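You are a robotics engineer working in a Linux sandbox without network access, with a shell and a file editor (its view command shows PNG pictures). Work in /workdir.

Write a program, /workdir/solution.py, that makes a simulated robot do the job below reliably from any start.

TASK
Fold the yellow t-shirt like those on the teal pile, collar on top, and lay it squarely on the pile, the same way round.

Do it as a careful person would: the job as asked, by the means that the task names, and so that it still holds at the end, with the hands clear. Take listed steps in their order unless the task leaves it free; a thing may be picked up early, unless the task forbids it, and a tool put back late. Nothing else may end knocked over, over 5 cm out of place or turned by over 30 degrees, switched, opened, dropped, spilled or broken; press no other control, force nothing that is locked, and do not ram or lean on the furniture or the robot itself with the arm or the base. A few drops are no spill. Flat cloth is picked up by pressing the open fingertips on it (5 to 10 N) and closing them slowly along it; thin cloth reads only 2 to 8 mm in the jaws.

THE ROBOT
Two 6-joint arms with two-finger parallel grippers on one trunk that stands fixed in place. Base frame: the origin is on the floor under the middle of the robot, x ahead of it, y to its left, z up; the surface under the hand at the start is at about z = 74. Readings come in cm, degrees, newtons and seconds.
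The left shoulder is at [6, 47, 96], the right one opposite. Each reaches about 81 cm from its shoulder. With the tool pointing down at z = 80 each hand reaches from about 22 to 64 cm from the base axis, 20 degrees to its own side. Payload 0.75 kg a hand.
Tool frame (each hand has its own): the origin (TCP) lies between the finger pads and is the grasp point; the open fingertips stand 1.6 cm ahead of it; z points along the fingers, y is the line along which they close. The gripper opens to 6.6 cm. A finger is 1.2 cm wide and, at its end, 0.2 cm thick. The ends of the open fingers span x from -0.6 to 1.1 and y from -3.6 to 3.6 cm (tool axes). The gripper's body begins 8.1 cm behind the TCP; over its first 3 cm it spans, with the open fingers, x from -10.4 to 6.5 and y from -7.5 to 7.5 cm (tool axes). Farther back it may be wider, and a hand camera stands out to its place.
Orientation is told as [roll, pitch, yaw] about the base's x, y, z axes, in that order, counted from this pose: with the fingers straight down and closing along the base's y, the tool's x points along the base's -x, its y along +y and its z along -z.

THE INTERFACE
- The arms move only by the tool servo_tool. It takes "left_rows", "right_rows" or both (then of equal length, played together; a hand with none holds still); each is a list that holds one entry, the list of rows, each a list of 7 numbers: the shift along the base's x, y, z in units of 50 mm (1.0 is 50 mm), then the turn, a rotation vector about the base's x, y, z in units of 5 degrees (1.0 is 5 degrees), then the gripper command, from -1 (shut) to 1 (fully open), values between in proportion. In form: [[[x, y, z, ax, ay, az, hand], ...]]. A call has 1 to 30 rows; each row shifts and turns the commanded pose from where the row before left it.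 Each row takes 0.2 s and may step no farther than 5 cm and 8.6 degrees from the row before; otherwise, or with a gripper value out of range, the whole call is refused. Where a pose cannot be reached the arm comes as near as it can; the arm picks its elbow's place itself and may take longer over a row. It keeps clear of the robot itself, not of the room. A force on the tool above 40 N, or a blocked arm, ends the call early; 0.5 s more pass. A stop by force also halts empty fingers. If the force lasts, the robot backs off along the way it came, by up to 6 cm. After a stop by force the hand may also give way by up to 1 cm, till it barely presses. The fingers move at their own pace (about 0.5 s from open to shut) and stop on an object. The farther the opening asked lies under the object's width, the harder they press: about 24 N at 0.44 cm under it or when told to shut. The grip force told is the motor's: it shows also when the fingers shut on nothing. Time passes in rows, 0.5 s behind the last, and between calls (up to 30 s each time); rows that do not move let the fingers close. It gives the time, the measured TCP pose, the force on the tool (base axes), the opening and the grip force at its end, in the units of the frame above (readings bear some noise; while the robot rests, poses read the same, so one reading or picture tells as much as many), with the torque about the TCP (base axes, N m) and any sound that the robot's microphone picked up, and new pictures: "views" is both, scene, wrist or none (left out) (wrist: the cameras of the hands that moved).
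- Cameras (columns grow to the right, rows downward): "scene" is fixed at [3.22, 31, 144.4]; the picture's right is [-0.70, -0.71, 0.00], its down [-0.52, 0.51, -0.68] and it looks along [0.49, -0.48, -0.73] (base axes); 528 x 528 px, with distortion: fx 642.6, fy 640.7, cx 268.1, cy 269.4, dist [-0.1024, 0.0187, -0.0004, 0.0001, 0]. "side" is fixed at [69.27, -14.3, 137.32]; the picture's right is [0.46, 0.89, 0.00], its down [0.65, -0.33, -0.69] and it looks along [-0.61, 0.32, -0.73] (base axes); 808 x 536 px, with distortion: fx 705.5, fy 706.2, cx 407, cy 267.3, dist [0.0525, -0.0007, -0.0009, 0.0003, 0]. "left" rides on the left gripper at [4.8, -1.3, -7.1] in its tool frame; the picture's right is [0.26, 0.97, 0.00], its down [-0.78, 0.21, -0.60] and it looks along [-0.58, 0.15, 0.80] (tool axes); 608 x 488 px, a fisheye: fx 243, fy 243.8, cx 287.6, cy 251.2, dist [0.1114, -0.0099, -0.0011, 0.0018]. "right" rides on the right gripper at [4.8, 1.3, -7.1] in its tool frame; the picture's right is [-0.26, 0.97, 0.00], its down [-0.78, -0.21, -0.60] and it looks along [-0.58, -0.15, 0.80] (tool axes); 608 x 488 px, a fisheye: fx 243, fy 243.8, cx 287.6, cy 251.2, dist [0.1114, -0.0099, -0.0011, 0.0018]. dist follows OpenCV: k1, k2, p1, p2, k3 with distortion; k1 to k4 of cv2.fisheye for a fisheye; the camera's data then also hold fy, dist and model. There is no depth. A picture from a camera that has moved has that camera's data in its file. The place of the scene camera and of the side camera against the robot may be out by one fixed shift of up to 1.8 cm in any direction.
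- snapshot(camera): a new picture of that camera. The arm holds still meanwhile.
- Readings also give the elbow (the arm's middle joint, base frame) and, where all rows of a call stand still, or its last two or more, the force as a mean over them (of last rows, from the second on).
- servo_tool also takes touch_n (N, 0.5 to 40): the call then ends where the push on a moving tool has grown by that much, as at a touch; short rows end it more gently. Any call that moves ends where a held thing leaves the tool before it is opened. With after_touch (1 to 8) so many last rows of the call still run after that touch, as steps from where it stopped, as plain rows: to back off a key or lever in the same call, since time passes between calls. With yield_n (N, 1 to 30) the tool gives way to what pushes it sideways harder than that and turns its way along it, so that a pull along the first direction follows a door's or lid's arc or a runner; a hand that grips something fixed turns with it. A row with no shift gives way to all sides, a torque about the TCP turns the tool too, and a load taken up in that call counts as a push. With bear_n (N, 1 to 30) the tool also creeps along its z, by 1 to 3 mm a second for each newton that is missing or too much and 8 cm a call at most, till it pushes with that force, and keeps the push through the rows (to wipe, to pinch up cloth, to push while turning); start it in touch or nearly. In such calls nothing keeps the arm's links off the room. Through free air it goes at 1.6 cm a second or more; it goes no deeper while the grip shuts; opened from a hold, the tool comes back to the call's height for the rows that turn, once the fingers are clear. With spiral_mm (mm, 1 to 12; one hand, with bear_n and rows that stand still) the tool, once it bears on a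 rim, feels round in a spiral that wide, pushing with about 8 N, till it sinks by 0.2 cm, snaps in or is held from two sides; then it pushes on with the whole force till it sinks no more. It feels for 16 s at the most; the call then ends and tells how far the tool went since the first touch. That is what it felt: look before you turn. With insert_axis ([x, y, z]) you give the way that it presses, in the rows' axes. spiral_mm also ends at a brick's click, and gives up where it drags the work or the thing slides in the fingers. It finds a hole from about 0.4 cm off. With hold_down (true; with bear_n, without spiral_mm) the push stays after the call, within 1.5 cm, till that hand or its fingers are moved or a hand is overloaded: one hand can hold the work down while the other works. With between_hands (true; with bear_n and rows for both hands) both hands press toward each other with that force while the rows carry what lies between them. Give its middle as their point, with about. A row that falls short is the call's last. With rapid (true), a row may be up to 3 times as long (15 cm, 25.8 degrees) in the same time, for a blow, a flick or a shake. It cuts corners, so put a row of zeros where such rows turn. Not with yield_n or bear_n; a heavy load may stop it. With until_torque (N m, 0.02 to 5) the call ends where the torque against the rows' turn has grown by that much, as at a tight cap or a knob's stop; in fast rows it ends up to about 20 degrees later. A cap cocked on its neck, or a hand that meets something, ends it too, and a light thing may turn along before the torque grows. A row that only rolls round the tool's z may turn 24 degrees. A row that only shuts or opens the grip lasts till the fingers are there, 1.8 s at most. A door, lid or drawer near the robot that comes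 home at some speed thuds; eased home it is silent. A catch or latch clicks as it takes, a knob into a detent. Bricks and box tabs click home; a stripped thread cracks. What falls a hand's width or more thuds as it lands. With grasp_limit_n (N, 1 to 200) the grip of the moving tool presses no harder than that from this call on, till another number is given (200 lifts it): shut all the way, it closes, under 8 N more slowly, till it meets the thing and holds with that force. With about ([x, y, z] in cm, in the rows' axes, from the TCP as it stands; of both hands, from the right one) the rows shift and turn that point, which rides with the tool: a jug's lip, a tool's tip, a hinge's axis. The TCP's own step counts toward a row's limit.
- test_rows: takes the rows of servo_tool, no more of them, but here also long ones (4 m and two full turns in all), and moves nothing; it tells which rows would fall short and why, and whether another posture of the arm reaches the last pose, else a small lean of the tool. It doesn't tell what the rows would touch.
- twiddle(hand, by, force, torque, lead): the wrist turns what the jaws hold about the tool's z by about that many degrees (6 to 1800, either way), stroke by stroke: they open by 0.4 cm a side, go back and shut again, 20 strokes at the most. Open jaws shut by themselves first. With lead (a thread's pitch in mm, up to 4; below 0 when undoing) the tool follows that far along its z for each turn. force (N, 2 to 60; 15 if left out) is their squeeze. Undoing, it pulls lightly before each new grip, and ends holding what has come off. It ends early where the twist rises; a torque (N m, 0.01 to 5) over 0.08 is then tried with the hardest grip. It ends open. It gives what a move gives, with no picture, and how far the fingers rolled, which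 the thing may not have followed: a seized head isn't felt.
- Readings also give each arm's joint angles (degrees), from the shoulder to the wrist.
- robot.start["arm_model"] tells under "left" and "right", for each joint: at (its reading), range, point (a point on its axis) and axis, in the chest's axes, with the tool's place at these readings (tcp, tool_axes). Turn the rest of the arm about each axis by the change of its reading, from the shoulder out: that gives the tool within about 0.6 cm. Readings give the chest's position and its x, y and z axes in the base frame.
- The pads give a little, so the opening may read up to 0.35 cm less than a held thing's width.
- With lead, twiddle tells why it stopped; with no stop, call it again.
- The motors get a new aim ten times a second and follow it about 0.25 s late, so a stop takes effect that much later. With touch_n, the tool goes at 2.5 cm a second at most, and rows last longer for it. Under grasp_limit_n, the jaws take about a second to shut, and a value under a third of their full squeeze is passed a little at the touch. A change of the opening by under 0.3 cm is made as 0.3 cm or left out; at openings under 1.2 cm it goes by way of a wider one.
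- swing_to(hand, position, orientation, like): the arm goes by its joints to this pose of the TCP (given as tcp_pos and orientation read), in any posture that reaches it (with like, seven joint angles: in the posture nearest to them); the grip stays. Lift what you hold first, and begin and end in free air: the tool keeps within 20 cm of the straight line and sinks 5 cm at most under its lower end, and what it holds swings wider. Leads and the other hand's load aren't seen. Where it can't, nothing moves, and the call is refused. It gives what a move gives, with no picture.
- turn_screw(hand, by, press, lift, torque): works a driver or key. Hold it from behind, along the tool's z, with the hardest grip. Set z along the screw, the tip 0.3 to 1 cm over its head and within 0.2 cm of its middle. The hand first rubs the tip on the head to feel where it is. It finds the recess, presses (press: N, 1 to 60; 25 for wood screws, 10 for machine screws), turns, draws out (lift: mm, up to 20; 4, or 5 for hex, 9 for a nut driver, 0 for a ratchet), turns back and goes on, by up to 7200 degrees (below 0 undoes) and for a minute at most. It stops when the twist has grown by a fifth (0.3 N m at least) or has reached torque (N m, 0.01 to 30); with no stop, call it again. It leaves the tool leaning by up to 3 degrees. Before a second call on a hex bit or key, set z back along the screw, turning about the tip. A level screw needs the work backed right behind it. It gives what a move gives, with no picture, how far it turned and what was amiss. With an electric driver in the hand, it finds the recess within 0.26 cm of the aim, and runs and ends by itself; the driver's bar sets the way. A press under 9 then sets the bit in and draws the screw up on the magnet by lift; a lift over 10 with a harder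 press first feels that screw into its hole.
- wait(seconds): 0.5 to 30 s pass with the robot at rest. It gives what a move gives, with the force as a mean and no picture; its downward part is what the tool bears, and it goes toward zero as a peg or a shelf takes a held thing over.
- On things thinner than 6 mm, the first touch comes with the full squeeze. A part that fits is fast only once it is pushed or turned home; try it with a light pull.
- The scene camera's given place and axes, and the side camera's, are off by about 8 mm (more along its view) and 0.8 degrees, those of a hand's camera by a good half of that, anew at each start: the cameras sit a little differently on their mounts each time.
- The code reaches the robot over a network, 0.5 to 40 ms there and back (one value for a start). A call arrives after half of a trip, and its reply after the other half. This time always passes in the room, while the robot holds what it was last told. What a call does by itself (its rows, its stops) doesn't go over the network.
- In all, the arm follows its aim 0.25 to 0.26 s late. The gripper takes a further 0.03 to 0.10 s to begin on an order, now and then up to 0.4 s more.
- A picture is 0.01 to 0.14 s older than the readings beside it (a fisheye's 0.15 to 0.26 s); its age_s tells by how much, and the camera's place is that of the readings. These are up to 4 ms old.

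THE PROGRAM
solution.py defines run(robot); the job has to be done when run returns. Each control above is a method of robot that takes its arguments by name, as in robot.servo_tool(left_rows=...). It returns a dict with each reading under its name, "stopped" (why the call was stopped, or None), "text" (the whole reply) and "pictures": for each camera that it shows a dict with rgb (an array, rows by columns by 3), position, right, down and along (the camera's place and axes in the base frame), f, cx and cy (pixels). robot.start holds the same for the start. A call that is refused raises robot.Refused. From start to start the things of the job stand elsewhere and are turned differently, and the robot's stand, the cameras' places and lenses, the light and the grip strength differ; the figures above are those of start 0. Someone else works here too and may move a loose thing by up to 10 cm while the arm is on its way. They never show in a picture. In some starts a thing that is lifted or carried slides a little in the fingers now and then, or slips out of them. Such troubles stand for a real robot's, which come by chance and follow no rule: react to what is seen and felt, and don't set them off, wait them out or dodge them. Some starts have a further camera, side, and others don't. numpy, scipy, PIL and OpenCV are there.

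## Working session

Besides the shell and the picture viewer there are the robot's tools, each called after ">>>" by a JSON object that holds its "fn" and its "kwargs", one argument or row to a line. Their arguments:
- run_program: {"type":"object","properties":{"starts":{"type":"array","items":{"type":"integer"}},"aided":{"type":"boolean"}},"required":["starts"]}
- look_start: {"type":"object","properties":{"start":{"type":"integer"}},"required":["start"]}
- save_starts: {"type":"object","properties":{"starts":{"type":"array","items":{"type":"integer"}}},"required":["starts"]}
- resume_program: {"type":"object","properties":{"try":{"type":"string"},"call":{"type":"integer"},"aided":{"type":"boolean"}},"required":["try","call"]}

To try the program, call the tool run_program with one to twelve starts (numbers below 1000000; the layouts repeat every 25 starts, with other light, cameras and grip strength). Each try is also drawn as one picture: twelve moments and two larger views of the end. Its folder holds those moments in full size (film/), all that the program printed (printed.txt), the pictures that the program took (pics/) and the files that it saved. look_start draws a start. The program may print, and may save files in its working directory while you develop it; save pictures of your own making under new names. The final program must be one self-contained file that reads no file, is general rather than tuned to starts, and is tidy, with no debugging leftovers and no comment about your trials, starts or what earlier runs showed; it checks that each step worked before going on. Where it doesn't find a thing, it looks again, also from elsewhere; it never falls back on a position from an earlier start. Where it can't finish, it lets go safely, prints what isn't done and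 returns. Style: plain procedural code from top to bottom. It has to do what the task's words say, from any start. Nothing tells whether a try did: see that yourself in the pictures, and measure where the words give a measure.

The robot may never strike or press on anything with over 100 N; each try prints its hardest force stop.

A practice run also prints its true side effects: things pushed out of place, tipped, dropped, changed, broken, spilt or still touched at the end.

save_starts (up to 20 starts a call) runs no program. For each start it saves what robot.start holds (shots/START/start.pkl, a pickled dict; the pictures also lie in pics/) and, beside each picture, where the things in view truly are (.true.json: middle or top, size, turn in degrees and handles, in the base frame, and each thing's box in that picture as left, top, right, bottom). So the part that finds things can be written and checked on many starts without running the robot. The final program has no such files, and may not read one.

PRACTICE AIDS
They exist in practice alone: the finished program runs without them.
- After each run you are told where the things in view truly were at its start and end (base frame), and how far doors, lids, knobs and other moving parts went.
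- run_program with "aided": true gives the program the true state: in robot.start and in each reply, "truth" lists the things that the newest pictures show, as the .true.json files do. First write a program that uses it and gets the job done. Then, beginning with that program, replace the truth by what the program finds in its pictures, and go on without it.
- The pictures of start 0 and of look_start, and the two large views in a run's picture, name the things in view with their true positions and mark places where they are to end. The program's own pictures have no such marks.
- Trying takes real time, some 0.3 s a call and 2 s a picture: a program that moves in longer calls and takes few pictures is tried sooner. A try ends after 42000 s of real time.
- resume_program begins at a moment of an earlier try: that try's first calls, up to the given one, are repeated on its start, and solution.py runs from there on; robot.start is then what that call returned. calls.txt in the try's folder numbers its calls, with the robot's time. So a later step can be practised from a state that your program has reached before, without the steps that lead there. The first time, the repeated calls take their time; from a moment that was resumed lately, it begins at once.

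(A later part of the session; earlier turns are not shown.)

```bash
cd /workdir && cat src/b_see.py
```

```text
# ---------------------------------------------------------------- the hand cameras

def colour_masks(rgb, limits):
    """Which pixels show yellow cloth, bare wood and teal cloth. The first pictures add to the limits for yellow."""
    image = cv2.GaussianBlur(rgb.astype(np.float32), (0, 0), 1.0) + 3
    red, green, blue = np.moveaxis(np.log(image), 2, 0)
    warm = (image.max(axis=2) > 70) & (red - green > -0.03) & (red - blue > 0.15)
    yellowness = np.clip((2 * green - red - blue) * 200 + 60, 0, 255).astype(np.uint8)
    if len(limits) < 5 and warm.any():
        limits.append(cv2.threshold(yellowness[warm], 0, 255, cv2.THRESH_OTSU)[0])
    limit = np.median(limits or 255)
    masks = warm & (yellowness > limit), (image.max(axis=2) > 25) & (red - green < -0.2)
    yellow, teal = (~large_patches(~large_patches(mask, 300), 1000) for mask in masks)
    return yellow, warm & ~yellow & ~teal, teal


def large_patches(mask, least):
    mask = cv2.morphologyEx(mask.astype(np.uint8), cv2.MORPH_OPEN, np.ones((3, 3), np.uint8))
    _, labels, stats, _ = cv2.connectedComponentsWithStats(mask)
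    return (stats[:, cv2.CC_STAT_AREA] > least)[labels] & (mask > 0)


def border_pixels(inside, outside):
    """Pixels on the border of one mask, where it meets the other and nothing hides it."""
    hidden = cv2.morphologyEx((~inside & ~outside).astype(np.uint8), cv2.MORPH_OPEN, np.ones((3, 3), np.uint8))
    hidden[[0, -1]] = hidden[:, [0, -1]] = 1
    cross = cv2.getStructuringElement(cv2.MORPH_CROSS, (3, 3))
    border = cv2.morphologyEx(inside.astype(np.uint8), cv2.MORPH_GRADIENT, cross) > 0
    return np.argwhere(border & (cv2.dilate(hidden, np.ones((9, 9), np.uint8)) == 0))[:, ::-1].astype(float)


def pixel_rays(picture, pixels):
    """Unit rays, in the camera's own axes, through pixels of a fisheye picture."""
    flat = (pixels - [picture['cx'], picture['cy']]) / [picture['f'], picture['fy']]
    radius = np.linalg.norm(flat, axis=1) + 1e-9
    angle = radius.copy()
    for _ in range(20):
        angle = radius / np.polyval([*picture['dist'][::-1], 1], angle ** 2)
    return np.c_[flat * (np.sin(angle) / radius)[:, None], np.cos(angle)]


def take_view(rig, hand):
    picture = rig['robot'].snapshot(camera=hand)['pictures'][hand]
    return make_view(rig, hand, picture, rig['now'])


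def make_view(rig, hand, picture, reading):
    tcp, tool = read_pose(reading, hand)
    joints = read_joints(reading, hand)
    yellow, wood, teal = colour_masks(picture['rgb'], rig[hand]['yellow limits'])
    axes = np.array([picture['right'], picture['down'], picture['along']])
    view = {'hand': hand, 'picture': picture, 'joints': joints, 'motion': chain(rig[hand], joints)[3],
            'mount': (np.array(picture['position']) - tcp) @ tool, 'axes': axes @ tool,
            'yellow': yellow, 'wood': wood, 'teal': teal}
    for name, inside, outside in (('yellow', yellow, wood | teal), ('teal', teal, wood)):
        rays = pixel_rays(picture, border_pixels(inside, outside))
        view[name + ' rays'] = rays[rays @ axes[:, 2] < -0.4]
    return view


def camera_pose(rig, view, flaws=None):
    """The true place and axes (as rows) of the camera that took a view."""
    arm = rig[view['hand']]
    flaws = arm['flaws'] if flaws is None else flaws
    tcp, tool = chain(arm, view['joints'] + joint_error(flaws, view['motion']))[:2]
    return tcp + tool @ (view['mount'] + flaws[3:6]), view['axes'] @ (tool @ turn(flaws[:3])).T


def on_level(camera, rays, height):
    """Where rays meet a level plane, and how many cm there a pixel's error makes."""
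    origin, axes = camera
    rays = rays @ axes
    distance = (height - origin[2]) / rays[:, 2]
    return origin[:2] + rays[:, :2] * distance[:, None], distance / np.sqrt(np.abs(rays[:, 2])) / 243


def pixels_of(rig, view, points):
    origin, axes = camera_pose(rig, view)
    picture, local = view['picture'], (points - origin) @ axes.T
    radius = np.hypot(local[..., 0], local[..., 1]) + 1e-9
    angle = np.arctan2(radius, local[..., 2])
    scale = angle * np.polyval([*picture['dist'][::-1], 1], angle ** 2) / radius
    pixels = local[..., :2] * scale[..., None] * [picture['f'], picture['fy']] + [picture['cx'], picture['cy']]
    return pixels.astype(np.float32)


def share_of(rig, views, colour, points):
    """For each point, the share of the views seeing it in which it has the colour (nan if none does)."""
    votes = np.zeros((2, *points.shape[:-1]))
    for view in views:
        pixels = pixels_of(rig, view, points)
        for vote, mask in zip(votes, (view[colour], view['yellow'] | view['wood'] | view['teal'])):
            vote += cv2.remap(mask.astype(np.uint8), pixels, None, cv2.INTER_NEAREST)
    return votes[0] / np.where(votes[1] > 0, votes[1], np.nan)


def patch_of(rig, views, colour, height):
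    """The points, half a cm apart, of the largest patch of a colour on the table; None if there is none."""
    grid = np.stack(np.meshgrid(np.arange(12, 85, 0.5), np.arange(-75, 55, 0.5), [height], indexing='ij'), -1)[:, :, 0]
    mask = (np.nan_to_num(share_of(rig, views, colour, grid)) > 0.5).astype(np.uint8)
    count, labels, stats, _ = cv2.connectedComponentsWithStats(mask)
    if count < 2 or stats[1:, cv2.CC_STAT_AREA].max() < 600:
        return None
    return grid[labels == 1 + stats[1:, cv2.CC_STAT_AREA].argmax()][:, :2]


def to_table(frame, points):
    """Points given along and across a frame (x, y, angle), in the base frame."""
    points = np.asarray(points, float)
    return frame[:2] + points[..., :1] * direction(frame[2]) + points[..., 1:2] * direction(frame[2] + 90)


def to_frame(frame, points):
    return (points - frame[:2]) @ np.array([direction(frame[2]), direction(frame[2] + 90)]).T


def beyond(polygon, points):
    """Distance of points from a clockwise polygon's edge, positive outside."""
    sides = np.roll(polygon, -1, axis=0) - polygon
    offsets = points[:, None] - polygon
    along = np.clip((offsets * sides).sum(axis=2) / ((sides ** 2).sum(axis=1) + 1e-9), 0, 1)
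    offsets = offsets - along[..., None] * sides
    nearest = np.linalg.norm(offsets, axis=2).argmin(axis=1)
    offsets, sides = offsets[np.arange(len(points)), nearest], sides[nearest]
    return np.linalg.norm(offsets, axis=1) * np.sign(sides[:, 0] * offsets[:, 1] - sides[:, 1] * offsets[:, 0])


def robust_fit(misses, guess, spread):
    """The numbers near a guess that make the misses (in pixels) small, whatever a few stray ones say."""
    def cost(steps, scale):
        miss = misses(guess + steps * spread) / scale
        return np.r_[np.sign(miss) * np.sqrt(np.log1p(miss ** 2)) * scale / 1.5, steps]

    steps = np.zeros(len(guess))
    for scale in (15, 4, 1.5):
        steps = least_squares(cost, steps, args=(scale,), max_nfev=12).x
    return guess + steps * spread


def some(rays, count):
    return rays[::max(1, len(rays) // count)]


def edge_points(rig, views, colour, height):
    """Points on the edges of the cloth of a colour, and how far out each may be."""
    found = [on_level(camera_pose(rig, view), some(view[colour + ' rays'], 200), height) for view in views]
    points, grain = (np.concatenate(part) for part in zip(*found))
    return points, grain + 0.1


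def edge_near(rig, views, point, outward, height):
    """The point on the yellow cloth's edge that lies nearest to a given one along an outward direction."""
    steps = np.arange(-3, 3, 0.1)
    sideways = np.array([-outward[1], outward[0]]) * np.array([-0.3, 0, 0.3])[:, None, None]
    points = np.concatenate([point + steps[:, None] * outward + sideways, np.full((3, len(steps), 1), height)], axis=2)
    votes = np.nan_to_num(share_of(rig, views, 'yellow', points) - 0.5).sum(axis=0)
    return point + steps[np.argmax(np.cumsum(votes) - 0.02 * np.abs(steps))] * outward


# ---------------------------------------------------------------- the shirt

# Half the outline of a t-shirt, along it from the hem and across it from its middle.
HEM, ARMPIT, CUFF_LOW, CUFF_HIGH, SHOULDER, COLLAR = range(6)
HALF_SHIRT = np.array([[0, 16.9], [26.9, 16.9], [25.2, 20.8], [34.7, 26.8], [40.4, 17.2], [45.0, 6.1],
                       [46.0, 5.7], [44.6, 3.0], [44.35, 0]])
WAIST = 22.0
CLOTH = TABLE + 0.2
FINGER_CORNERS = np.array([[0.85, -3.33], [0.85, 3.33]])     # in the tool's x and y


def shirt_outline(half):
    return np.r_[half, half[-2::-1] * [1, -1]]


def rough_frame(patch, outline, angles):
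    """The frame, at one of the angles, in which an outline best covers a patch."""
    moments = cv2.moments(outline.astype(np.float32))
    middle = np.array([moments['m10'], moments['m01']]) / moments['m00']
    frames = [np.r_[patch.mean(axis=0) - to_table(np.array([0, 0, angle]), middle), angle] for angle in angles]
    return min(frames, key=lambda frame: np.maximum(beyond(outline, to_frame(frame, patch[::7])), 0).sum())


def finger_rays(views):
    """Rays to the two corners of the open fingertips that are nearest to the camera of these views."""
    view = views[0]
    bright = cv2.GaussianBlur(np.max([each['picture']['rgb'].max(axis=2) for each in views], axis=0), (0, 0), 0.7)
    rays = pixel_rays(view['picture'], np.argwhere(bright < 0.55 * np.percentile(bright, 80))[:, ::-1].astype(float))
    rays = rays[rays @ view['axes'][:, 2] > 0.5]
    x, y = on_level((view['mount'], view['axes']), rays, TIP)[0].T
    return rays[[np.argmax(np.where((side * y > 0) & (x < 4), x - 0.7 * np.abs(y), -np.inf)) for side in (-1, 1)]]


def calibrate(rig, views, frame):
    """Fit both arms' flaws and the flat shirt's frame and size to the views. Gives frame, half outline, miss."""
    rays = [some(view['yellow rays'], 60) for view in views]
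    own = {hand: [view for view in views if view['hand'] == hand] for hand in HANDS}
    corners = {hand: finger_rays(own[hand]) for hand in HANDS}

    def misses(numbers):
        flaws = dict(zip(HANDS, numbers[5:].reshape(2, -1)))
        found = [on_level(camera_pose(rig, view, flaws[view['hand']]), r, CLOTH) for view, r in zip(views, rays)]
        points, grain = (np.concatenate(part) for part in zip(*found))
        result = [beyond(shirt_outline(HALF_SHIRT * numbers[3:5]), to_frame(numbers, points)) / grain]
        for hand, (view, *_) in own.items():
            camera = view['mount'] + flaws[hand][3:6], view['axes'] @ turn(flaws[hand][:3]).T
            result += [(on_level(camera, corners[hand], TIP)[0] - FINGER_CORNERS).ravel() / 0.08] * 8
        return np.concatenate(result)

    guess = np.r_[frame, 1, 1, np.zeros(2 * len(FLAW_SPREAD))]
    numbers = robust_fit(misses, guess, np.r_[5, 5, 10, 0.01, 0.01, FLAW_SPREAD, FLAW_SPREAD])
    for hand, flaws in zip(HANDS, numbers[5:].reshape(2, -1)):
        rig[hand]['flaws'] = flaws
    return numbers[:3], HALF_SHIRT * numbers[3:5], np.percentile(np.abs(misses(numbers)), 75)


def look_from(rig, places):
    """Take each hand to its place and give what its camera sees there."""
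    move(rig, {hand: [place, place] for hand, place in places.items()})
    return [take_view(rig, hand) for hand in places]


def mirrored(x, y, z, heading, lean):
    """A place for the left hand and its mirror image for the right."""
    return {hand: np.array([x, side * y, z, side * heading, lean, 0, FULL_OPENING]) for hand, side in SIDE.items()}


SURVEY = [(34, 17, 100, 10, 10), (47, 15, 91, 35, 0), (54, 12, 92, -35, 30), (31, 13, 88, -70, 20),
          (30, 17, 94, 20, -10), (44, 15, 98, -15, 15)]


def survey(rig):
    """Look over the table, and measure the arms' flaws against the flat shirt. Gives the shirt and the views."""
    for offset in (0, 0, 12):
        views = [view for x, y, *more in SURVEY for view in look_from(rig, mirrored(x + offset / 2, y + offset, *more))]
        patch = patch_of(rig, views, 'yellow', CLOTH)
        if patch is None:
            continue
        frame, half, miss = calibrate(rig, views, rough_frame(patch, shirt_outline(HALF_SHIRT), range(-180, 180, 5)))
        if miss < 2.5:
            leftmost = to_table(frame, half[CUFF_HIGH])[1]
            return {'frame': frame, 'flat': half, 'half': half, 'folds': {}, 'leftmost': leftmost}, views
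    raise RuntimeError('the yellow shirt was not found lying flat')


def folded_outline(half, folds):
    """The shirt's outline with its sides folded in; folds gives a side's distance at hem, waist and shoulder."""
    halves = []
    for side in (1, -1):
        points = half
        if side in folds:
            near, middle, far = folds[side]
            shoulder = np.interp(far, half[[COLLAR, SHOULDER], 1], half[[COLLAR, SHOULDER], 0])
            points = np.r_[[[0, near], [WAIST, middle], [shoulder, far]], half[COLLAR:]]
        halves.append(points * [1, side])
    return np.r_[halves[0], halves[1][-2::-1]]


def locate_shirt(rig, views, shirt, frame):
    """Fit the shirt's frame, from a guess, its slack and its fold lines to the views. Gives them with the miss."""
    points, grain = edge_points(rig, views, 'yellow', CLOTH + 0.15 * len(shirt['folds']))

    def unpack(numbers):
        half, folds = shirt['flat'] * [numbers[3], 1], dict(zip(shirt['folds'], numbers[4:].reshape(-1, 3)))
        return {'frame': numbers[:3], 'half': half, 'folds': folds,
                'outline': to_table(numbers[:3], folded_outline(half, folds))}

    def misses(numbers):
        return beyond(unpack(numbers)['outline'], points) / grain

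    guess = np.r_[frame, 1, np.ravel(list(shirt['folds'].values()))]
    numbers = robust_fit(misses, guess, np.r_[5, 5, 10, 0.02, np.full(len(guess) - 4, 0.5)])
    return {**unpack(numbers), 'miss': np.percentile(np.abs(misses(numbers)), 75)}


def lies_as_seen(rig, views, colour, outline, height, leeway):
    """Whether the edges of a colour near the hands are where an outline on the table says."""
    points, grain = edge_points(rig, views, colour, height)
    near = grain < 0.22
    return near.sum() > 20 and np.percentile(np.abs(beyond(outline, points[near])), 60) < leeway
```

```bash
cd /workdir && cat -n src/c_fold.py
```

```text
     1	
     2	
     3	# ---------------------------------------------------------------- folded garments
     4	
     5	PILE_TOP = TABLE + 4.2
     6	PILE_EDGE = PILE_TOP - 1.4     # the height at which the top shirt is widest
     7	PACKET_EDGE = 1.0              # and that of the folded yellow shirt above what it lies on
     8	
     9	
    10	def rectangle(size):
    11	    return np.array([[1, 1], [1, -1], [-1, -1], [-1, 1]]) * np.asarray(size) / 2
    12	
    13	
    14	def collar_shape(size):
    15	    """The outline of a folded shirt with its collar ahead."""
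    16	    half = size * np.array([[-0.5, 0.43], [-0.455, 0.5], [0.41, 0.5], [0.5, 0.25], [0.455, 0.125]])
    17	    return np.r_[half, half[::-1] * [1, -1]]
    18	
    19	
    20	def fit_box(points, grain, shape, frame, size):
    21	    """The frame and size, near the given ones, at which an outline fits edge points, and how badly it does."""
    22	    def misses(numbers):
    23	        return beyond(shape(numbers[3:]), to_frame(numbers, points)) / grain
    24	
    25	    numbers = robust_fit(misses, np.r_[frame, size], np.array([4, 4, 8, 2, 2]))
    26	    return {'frame': numbers[:3], 'size': numbers[3:], 'miss': np.log1p(misses(numbers) ** 2).mean()}
    27	
    28	
    29	def look_over(rig, spot):
    30	    """Views of a spot from three sides, by the right hand."""
    31	    lift_hands(rig)
    32	    move(rig, {'left': [REST['left']]})
    33	    views = []
    34	    for heading in (0, -70, -130):
    35	        x, y = spot - 3 * direction(heading)
    36	        views += look_from(rig, {'right': np.array([max(x, 30), y, 98, heading, -5, 0, FULL_OPENING])})
    37	    return views
    38	
    39	
    40	def locate_pile(rig, spot):
    41	    """The frame, towards the collar, and the size of the teal pile near a spot."""
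    42	    for _ in range(4):
    43	        views = look_over(rig, spot)
    44	        patch = patch_of(rig, views, 'teal', PILE_EDGE)
    45	        if patch is None:
    46	            spot = np.array([spot[0], max(spot[1] - 15, -60)])
    47	            continue
    48	        middle, size, angle = cv2.minAreaRect(patch.astype(np.float32))
    49	        if np.linalg.norm(middle - spot) < 6:
    50	            angle = (angle + 90 * (size[0] < size[1]) + 90) % 180 - 90
    51	            points, grain = edge_points(rig, views, 'teal', PILE_EDGE)
    52	            fits = [fit_box(points, grain, collar_shape, [*middle, angle + flip], sorted(size, reverse=True))
    53	                    for flip in (0, 180)]
    54	            pile = min(fits, key=lambda fit: fit['miss'])
    55	            if pile['miss'] < 1.5:
    56	                return {**pile, 'size': pile['size'] + 1}
    57	        spot = np.array(middle)
    58	    raise RuntimeError('the teal pile was not found')
    59	
    60	
    61	# ---------------------------------------------------------------- handling cloth
    62	
    63	HAND_ON = {1: 'left', -1: 'right'}
    64	REST = mirrored(36, 23, 95, 0, 0)
    65	CLEAR = 87.0                   # fingertips this high pass over everything on the table
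    66	NEAREST = 22.0                 # fingertips on the table keep this far ahead, or the hand meets the robot's stand
    67	
    68	
    69	def lift_hands(rig):
    70	    low = {hand: [changed(rig[hand]['place'], z=CLEAR)] for hand in HANDS if rig[hand]['place'][2] < CLEAR - 2}
    71	    if low:
    72	        move(rig, low)
    73	
    74	
    75	def rest(rig):
    76	    """Take each hand back to its own side, from where both can go anywhere without crossing."""
    77	    lift_hands(rig)
    78	    move(rig, {hand: [place] for hand, place in REST.items()})
    79	
    80	
    81	def look_over_shirt(rig):
    82	    rest(rig)
    83	    return [view for spot in ((30, 15, 97, 0, -3), (50, 12, 97, -10, 8)) for view in look_from(rig, mirrored(*spot))]
    84	
    85	
    86	def relocate(rig, shirt):
    87	    """Look at the shirt, wherever it now lies, and bring its frame and fold lines up to date."""
    88	    for _ in range(3):
    89	        views = look_over_shirt(rig)
    90	        fits = [locate_shirt(rig, views, shirt, shirt['frame'])]
    91	        patch = patch_of(rig, views, 'yellow', CLOTH)
    92	        if fits[0]['miss'] > 3 and patch is not None:
    93	            outline, angles = folded_outline(shirt['half'], shirt['folds']), shirt['frame'][2] + np.arange(-45, 46, 5)
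    94	            fits.append(locate_shirt(rig, views, shirt, rough_frame(patch, outline, angles)))
    95	        best = min(fits, key=lambda fit: fit['miss'])
    96	        if best['miss'] < 8:
    97	            shirt.update(best)
    98	            return views
    99	    raise RuntimeError('the shirt has lost its shape')
   100	
   101	
   102	def press_down(rig, places, force):
   103	    """Set the fingertips on the cloth and bear on it, allowing for the way that they creep outward then."""
   104	    creep = {hand: 0.06 * force * direction(bearing(place[:2] - rig[hand]['points'][1, :2]))
   105	             for hand, place in places.items()}
   106	    for rises, pace in (((6, 2), 4), ((0.2,), 1)):
   107	        move(rig, {hand: [place + np.r_[-creep[hand], rise, 0, 0, 0, 0] for rise in rises]
   108	                   for hand, place in places.items()}, pace)
   109	    rows = {hand: np.array([[0] * 6 + [grip_command(place[6])]] * 5) for hand, place in places.items()}
   110	    play(rig, rows, bear_n=force, insert_axis=[0, 0, -1])
   111	
   112	
   113	def holding(rig, hand):
   114	    return rig['now'][hand + '_opening'] > 0.12
   115	
   116	
   117	def pinch(rig, places, points):
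   118	    """Press the open fingers on the cloth, shut them while each hand slides to its point, and lift."""
   119	    press_down(rig, places, 7)
   120	    rows = {hand: np.array([[*(points[hand] - place[:2]) / 30, 0, 0, 0, 0, grip_command(opening)]
   121	                            for opening in np.linspace(place[6], 0, 7)[1:]] + [[0] * 6 + [-1]])
   122	            for hand, place in places.items()}
   123	    done = play(rig, rows, bear_n=7, insert_axis=[0, 0, -1])
   124	    if done < 7:
   125	        play(rig, {hand: r[done:] for hand, r in rows.items()}, bear_n=7, insert_axis=[0, 0, -1])
   126	    for hand, place in places.items():
   127	        rig[hand]['place'] = np.r_[fingertips(rig, hand), place[3:6], 0]
   128	    follow(rig, {hand: [changed(rig[hand]['place'], x=max(points[hand][0], NEAREST + 0.5), z=place[2] + 3.3)]
   129	                 for hand, place in places.items()}, 1.8)
   130	
   131	
   132	def make_grip(point, edges, heading, lean, opening, outer, height=CLOTH, slide=(0, 0)):
   133	    """How to pinch: at a point, which lies inside edges given as (bearing outward, distance).
   134	
   135	    The finger on the outer side (1 for left of the heading, -1 for right) does the closing, while the hand slides.
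   136	    """
   137	    return {'point': point, 'edges': edges, 'heading': heading, 'lean': lean, 'opening': opening, 'outer': outer,
   138	            'height': height, 'slide': np.array(slide), 'deeper': 0}
   139	
   140	
   141	def grip_place(rig, hand, grip):
   142	    opening = grip['opening'] + grip['deeper']
   143	    middle = grip['point'] + grip['outer'] * opening / 2 * direction(grip['heading'] + 90)
   144	    return lean_to_reach(rig, hand, [*middle, grip['height'], grip['heading'], grip['lean'], 0, opening])
   145	
   146	
   147	def place_above(rig, hand, grip):
   148	    """A place over a grip from which the hand's camera sees it."""
   149	    x, y, _, heading, lean = grip_place(rig, hand, grip)[:5]
   150	    x, y = [x, y] - 0.16 * max(0, lean - 10) * direction(heading)
   151	    return np.array([x, y, max(CLEAR + 2, grip['height'] + 12), heading, lean, 0, FULL_OPENING])
   152	
   153	
   154	def take_hold(rig, grips, outline=None):
   155	    """Look closely at each grip's edges and pinch there; a hand that comes up empty tries farther in.
   156	
   157	    Gives False, with nothing touched, if the cloth no longer lies within its outline.
   158	    """
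   159	    empty = dict(grips)
   160	    for attempt, deeper in enumerate((0, 0.4, 0.8, 0.4, 1.2)):
   161	        views = look_from(rig, {hand: place_above(rig, hand, grip) for hand, grip in empty.items()})
   162	        height = np.mean([grip['height'] for grip in empty.values()]) + 0.1
   163	        if attempt == 0 and outline is not None and not lies_as_seen(rig, views, 'yellow', outline, height, 1.6):
   164	            return False
   165	        for view, grip in zip(views, empty.values()):
   166	            for angle, distance in grip['edges']:
   167	                edge = edge_near(rig, [view], grip['point'] + distance * direction(angle), direction(angle), height)
   168	                grip['point'] = edge - (distance + deeper) * direction(angle)
   169	            grip['deeper'] = deeper
   170	        pinch(rig, {hand: grip_place(rig, hand, grip) for hand, grip in empty.items()},
   171	              {hand: grip['point'] + grip['slide'] for hand, grip in empty.items()})
   172	        empty = {hand: grip for hand, grip in grips.items() if not holding(rig, hand)}
   173	        if not empty:
   174	            return True
   175	    raise RuntimeError('the cloth could not be picked up')
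   176	
   177	
   178	def let_go(rig, pushes):
   179	    """Open the fingers while each hand pushes on, which unrolls what it held, and lift it away."""
   180	    paths = {}
   181	    for hand, push in pushes.items():
   182	        place, push = rig[hand]['place'], np.r_[push, np.zeros(5)]
   183	        paths[hand] = [changed(place + share * push, opening=opening) for share, opening in ((0.3, 1.3), (0.7, 2.6))]
   184	        paths[hand] += [changed(place + push, opening=2.6), changed(place + push, opening=2.6, z=CLEAR)]
   185	    if follow(rig, paths, 3) < 4:
   186	        for hand in pushes:
   187	            opened = changed(rig[hand]['place'], opening=2.6)
   188	            follow(rig, {hand: [opened, opened, changed(opened, z=CLEAR), REST[hand]]}, 3)
   189	
   190	
   191	def lay_down(rig):
   192	    """Lower whatever the hands hold, where they are, and let it go."""
   193	    places = {hand: rig[hand]['place'] for hand in HANDS if rig[hand]['place'][6] == 0 and holding(rig, hand)}
   194	    if places:
   195	        follow(rig, {hand: [changed(place, z=min(place[2], PILE_TOP + 2))] for hand, place in places.items()}, 2)
   196	        let_go(rig, {hand: np.zeros(2) for hand in places})
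   197	
   198	
   199	def turn_over(rig, paths, pushes):
   200	    """Carry the held cloth along the paths and let it go there. Gives whether that was done.
   201	
   202	    If it slips from a hand on the first half of the way, the other hand lays it back; later, that goes on alone.
   203	    """
   204	    starts = {hand: changed(rig[hand]['place'], z=CLOTH + 1.5) for hand in paths}
   205	    done = follow(rig, {hand: path[:-2] for hand, path in paths.items()}, 2.5)
   206	    if done < 4 and not all(holding(rig, hand) for hand in paths):
   207	        move(rig, {hand: [*path[:done][::-1], starts[hand]] for hand, path in paths.items()}, 2)
   208	        let_go(rig, {hand: -pushes[hand] for hand in paths})
   209	        return False
   210	    for _ in range(3):
   211	        done += follow(rig, {hand: path[done:] for hand, path in paths.items()}, 1.5)
   212	        if all(done == len(path) for path in paths.values()):
   213	            let_go(rig, {hand: pushes[hand] for hand in paths})
   214	            return True
   215	    raise RuntimeError('an arm was stopped while it carried the cloth')
   216	
   217	
   218	def leading_spots(shirt, goal):
   219	    """For each hand a spot on the shirt, at the edge that leads on the way to a frame, and a heading."""
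   220	    ahead, aside = to_frame(shirt['frame'], to_table(goal, [24, 0])) - [24, 0]
   221	    shoulders = {side: [39, side * 5.5] if side in shirt['folds'] else [36.5, side * 15] for side in HAND_ON}
   222	    hips = {side: [8, side * (5.5 if side in shirt['folds'] else 10)] for side in HAND_ON}
   223	    if abs(ahead) > abs(aside):
   224	        return {HAND_ON[side]: (spot, -side * 40) for side, spot in (shoulders if ahead > 0 else hips).items()}
   225	    side = int(np.sign(aside))
   226	    return {HAND_ON[-side]: (hips[side], side * 85), HAND_ON[side]: (shoulders[side], -side * 25)}
   227	
   228	
   229	def slide_shirt(rig, shirt, goal):
   230	    """Draw the shirt over the table to a new frame, with two shut hands pressed on it."""
   231	    frame, spots = shirt['frame'], leading_spots(shirt, goal)
   232	    starts = {}
   233	    for hand, (spot, heading) in spots.items():
   234	        ends = [lean_to_reach(rig, hand, [*to_table(f, spot), CLOTH, heading, 0, 0, 0]) for f in (frame, goal)]
   235	        starts[hand] = changed(ends[0], lean=max(end[4] for end in ends))
   236	    rest(rig)
   237	    move(rig, {hand: [changed(start, z=CLEAR)] for hand, start in starts.items()})
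   238	    press_down(rig, starts, 4)
   239	    ways = {hand: to_table(goal, spots[hand][0]) - fingertips(rig, hand)[:2] for hand in starts}
   240	    count = min(int(max(map(np.linalg.norm, ways.values())) / 1.2) + 2, 30)
   241	    rows = {hand: np.array([[*(way + 0.4 * way / np.linalg.norm(way)) / count / 5, 0, 0, 0, 0, -1]] * count)
   242	            for hand, way in ways.items()}
   243	    play(rig, rows, bear_n=4, insert_axis=[0, 0, -1])
   244	    settle(rig, starts)
   245	    shirt['frame'] = np.array(goal, float)
   246	
   247	
   248	# ---------------------------------------------------------------- the side folds
   249	
   250	HEM_REACH = 4.3                # the hem's middle lies this far from the side being folded, for the far arm to reach
   251	CHEST = 31.0                   # along the shirt, where the sleeves come to lie
   252	CUFF_DEPTH = 2.6               # how far inside the edge the cuff is pinched
   253	HEM_DEPTH = {1: 2.2, -1: 1.5}  # and the hem's corner, on the left and on the right
   254	HAND_ROOM = 3.5                # the left cuff is drawn in by this much, as furniture may stand right beside it
   255	
   256	
   257	def working_frame(shirt, side, pile):
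   258	    """Where the shirt should lie for both hands to reach a side, clear of the pile and of things on the left."""
   259	    frame, half = shirt['frame'], shirt['half']
   260	    angle = frame[2] - np.clip(frame[2], -4, 4)
   261	    goal = np.array([NEAREST + 1.5 + max(0, side * half[HEM, 1] * direction(angle)[1]), -side * HEM_REACH, angle])
   262	    if 1 not in shirt['folds']:
   263	        goal[1] -= max(0, to_table(goal, half[CUFF_HIGH])[1] - shirt['leftmost'] + HAND_ROOM * (side > 0))
   264	    outline = folded_outline(half, shirt['folds'])
   265	    while beyond(rectangle(pile['size']), to_frame(pile['frame'], to_table(goal, outline))).min() < 1.5:
   266	        goal[1] += 0.25
   267	    return goal
   268	
   269	
   270	def bring_in_reach(rig, shirt, side, pile):
   271	    """Slide the shirt, if need be, sideways and then lengthwise until a side can be folded."""
   272	    for attempt in range(6):
   273	        frame, goal = shirt['frame'], working_frame(shirt, side, pile)
   274	        shifts = to_table(goal, [[0, 0], [CHEST, 0]]) - to_table(frame, [[0, 0], [CHEST, 0]])
   275	        room = side < 0 or to_table(frame, shirt['half'][CUFF_HIGH])[1] < shirt['leftmost'] - HAND_ROOM + 1
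   276	        between = side * frame[1] < -0.5 and -side * to_table(frame, [CHEST, 0])[1] < 7.5
   277	        ahead = goal[0] - frame[0]
   278	        if not room or not between and np.abs(shifts[:, 1]).max() > 1.5:
   279	            goal[0] = frame[0] + np.clip(ahead, *0.4 * abs(shifts[:, 1].mean()) * np.array([-1, 1]))
   280	        elif not -1.5 < ahead < (0.9 if attempt < 2 else 2):
   281	            goal = np.r_[to_table(frame, [ahead + 0.3, 0]), frame[2]]
   282	        else:
   283	            return
   284	        slide_shirt(rig, shirt, goal)
   285	        relocate(rig, shirt)
   286	    raise RuntimeError('the shirt could not be drawn within reach')
   287	
   288	
   289	def cuff_grip(shirt, side):
   290	    """The grip across the cuff, a little above its middle."""
   291	    frame, half = shirt['frame'], shirt['half']
   292	    heading = frame[2] + side * bearing(half[CUFF_HIGH] - half[CUFF_LOW])
   293	    point = to_table(frame, (0.4 * half[CUFF_LOW] + 0.6 * half[CUFF_HIGH]) * [1, side])
   294	    point -= CUFF_DEPTH * direction(heading + side * 90)
   295	    return make_grip(point, [(heading + side * 90, CUFF_DEPTH)], heading, 20 * (side > 0), CUFF_DEPTH + 1, side)
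   296	
   297	
   298	def hem_grip(rig, shirt, side):
   299	    """The grip at the hem's corner, aslant so that the other side's arm gets there past the stand."""
   300	    frame, depth = shirt['frame'], HEM_DEPTH[side]
   301	    point = to_table(frame, [1, side * (shirt['half'][HEM, 1] - depth)])
   302	    point += max(0, NEAREST - point[0]) * direction(frame[2])
   303	    for heading in -side * np.arange(45, 66, 2):
   304	        opening = min((depth + 0.7) / direction(heading - frame[2])[0], FULL_OPENING)
   305	        grip = make_grip(point, [(frame[2] + side * 90, depth)], heading, -25, opening, side,
   306	                         slide=1.4 * direction(frame[2]))
   307	        if grip_place(rig, HAND_ON[-side], grip)[4] > -30:
   308	            break
   309	    return grip
   310	
   311	
   312	def side_paths(rig, shirt, side, grips, edge):
   313	    """The arcs on which the hands turn a side over a line that lies at a distance from the shirt's middle."""
   314	    frame, paths = shirt['frame'], {}
   315	    for hand, grip in grips.items():
   316	        start = rig[hand]['place'][3:6]
   317	        if hand == HAND_ON[side]:
   318	            slack, ahead, height, swing = 1.2, -0.5, 1.6 + 0.7 * (-side in shirt['folds']), 0.8
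   319	            end = np.array([2 * frame[2] - start[0], 8, 0])
   320	        else:
   321	            slack, ahead, height, swing = 1.0, 1.4, 1.5, 1.0
   322	            end = np.array([0, -12, side * 30])
   323	        along, across = to_frame(frame, grip['point'])
   324	        radius = side * across - edge - slack - 0.9 * grip['deeper']
   325	        paths[hand] = []
   326	        for angle in (50, 70, 90, 110, 130, 150, 165, 180):
   327	            inward, up = radius * (direction(angle) * [-1, 1] + [1, 0])
   328	            x, y = to_table(frame, [along + ahead, across - side * inward])
   329	            pose = start + (end - start) * min((angle - 30) / 120, 1)
   330	            paths[hand].append(np.array([max(x, NEAREST), y, CLOTH + height + swing * up, *pose, 0]))
   331	    return paths
   332	
   333	
   334	def side_grips(rig, shirt, side):
   335	    return {HAND_ON[side]: cuff_grip(shirt, side), HAND_ON[-side]: hem_grip(rig, shirt, side)}
   336	
   337	
   338	def turn_side_over(rig, shirt, side, grips, edge):
   339	    """Carry what the grips hold of a side over its fold line. Gives whether that was done."""
   340	    inward = direction(shirt['frame'][2] - side * 90)
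   341	    pushes = {HAND_ON[side]: 3.2 * inward, HAND_ON[-side]: inward}
   342	    return turn_over(rig, side_paths(rig, shirt, side, grips, edge), pushes)
   343	
   344	
   345	def tuck_in(rig, shirt, side, edge):
   346	    """Make sure that a folded side ends at its line; a hem corner or a cuff that lies beyond is folded in anew."""
   347	    for _ in range(4):
   348	        views = relocate(rig, shirt)
   349	        frame, patch = shirt['frame'], patch_of(rig, views, 'yellow', CLOTH)
   350	        tip = patch[np.argsort(patch @ direction(frame[2] + side * 90))[-8:]].mean(axis=0)
   351	        along, across = to_frame(frame, tip)
   352	        if side * across < edge + 2.2:
   353	            return
   354	        hand, corner = (HAND_ON[side], CUFF_HIGH) if along > WAIST else (HAND_ON[-side], HEM)
   355	        grip = side_grips(rig, shirt, side)[hand]
   356	        shifted = {**grip, 'point': grip['point'] + tip - to_table(frame, shirt['half'][corner] * [1, side])}
   357	        rest(rig)
   358	        take_hold(rig, {hand: shifted})
   359	        turn_side_over(rig, shirt, side, {hand: grip}, edge)
   360	    raise RuntimeError(f'the {HAND_ON[side]} side sticks out')
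   361	
   362	
   363	def fold_side(rig, shirt, side, pile):
   364	    """Turn one side of the shirt, with its sleeve, over onto the back."""
   365	    edge = pile['size'][1] / 2
   366	    for _ in range(4):
   367	        bring_in_reach(rig, shirt, side, pile)
   368	        grips = side_grips(rig, shirt, side)
   369	        rest(rig)
   370	        if take_hold(rig, grips, shirt['outline']) and turn_side_over(rig, shirt, side, grips, edge):
   371	            shirt['folds'][side] = np.full(3, edge - 0.3)
   372	            tuck_in(rig, shirt, side, edge)
   373	            return
   374	        relocate(rig, shirt)
   375	    raise RuntimeError(f'the {HAND_ON[side]} side could not be folded in')
   376	
   377	
   378	def fold_sides(rig, shirt, pile):
   379	    """Fold both sides in, first the one that is in reach, which leaves a strip."""
   380	    relocate(rig, shirt)
   381	    first = -1 if shirt['frame'][1] > 0.5 else 1
   382	    for side in (first, -first):
   383	        fold_side(rig, shirt, side, pile)
   384	
   385	
   386	# ---------------------------------------------------------------- the fold in half
   387	
   388	def shoulder_grips(shirt):
   389	    """The grips that take each shoulder together with the side folded onto it."""
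   390	    frame, half, grips = shirt['frame'], shirt['half'], {}
   391	    inset, down = 2.3, 3.2
   392	    for hand, side in SIDE.items():
   393	        across = shirt['folds'][side][2] - inset
   394	        along = np.interp(across, half[[COLLAR, SHOULDER], 1], half[[COLLAR, SHOULDER], 0]) - down
   395	        edges = [(frame[2], down), (frame[2] + side * 90, inset), (frame[2], down)]
   396	        grips[hand] = make_grip(to_table(frame, [along, side * across]), edges, frame[2] - side * 45, 35, 4.3, side,
   397	                                CLOTH + 0.2)
   398	    return grips
   399	
   400	
   401	def peeling_paths(frame, grips):
   402	    """The low paths on which the hands bring the shoulders to the hem, turning as the cloth does."""
   403	    paths = {}
   404	    for hand, side in SIDE.items():
   405	        along, across = to_frame(frame, grips[hand]['point']) + [0, side * 0.5]
   406	        landing = max(0, NEAREST - frame[0]) + 2 + grips[hand]['deeper']
   407	        stations = ((along - 0.5, 3.3, 45), (along - 3, 5.5, 45), (along - 8, 8, 65), (along - 20, 8, 90),
   408	                    (landing + 9, 7, 120), (landing + 3.5, 5, 120), (landing, 2.5, 120))
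   409	        paths[hand] = [np.array([*to_table(frame, [ahead, across]), CLOTH + up, frame[2] - side * heading, 35, 0, 0])
   410	                       for ahead, up, heading in stations]
   411	    return paths
   412	
   413	
   414	def fold_in_half(rig, shirt):
   415	    """Take the strip by its shoulders and peel the chest over onto the lower half, which brings the collar on top."""
   416	    for _ in range(4):
   417	        frame, grips = shirt['frame'], shoulder_grips(shirt)
   418	        pushes = {hand: 3 * direction(frame[2] + side * 165) for hand, side in SIDE.items()}
   419	        if take_hold(rig, grips, shirt['outline']) and turn_over(rig, peeling_paths(frame, grips), pushes):
   420	            return
   421	        relocate(rig, shirt)
   422	    raise RuntimeError('the shirt could not be folded in half')
```

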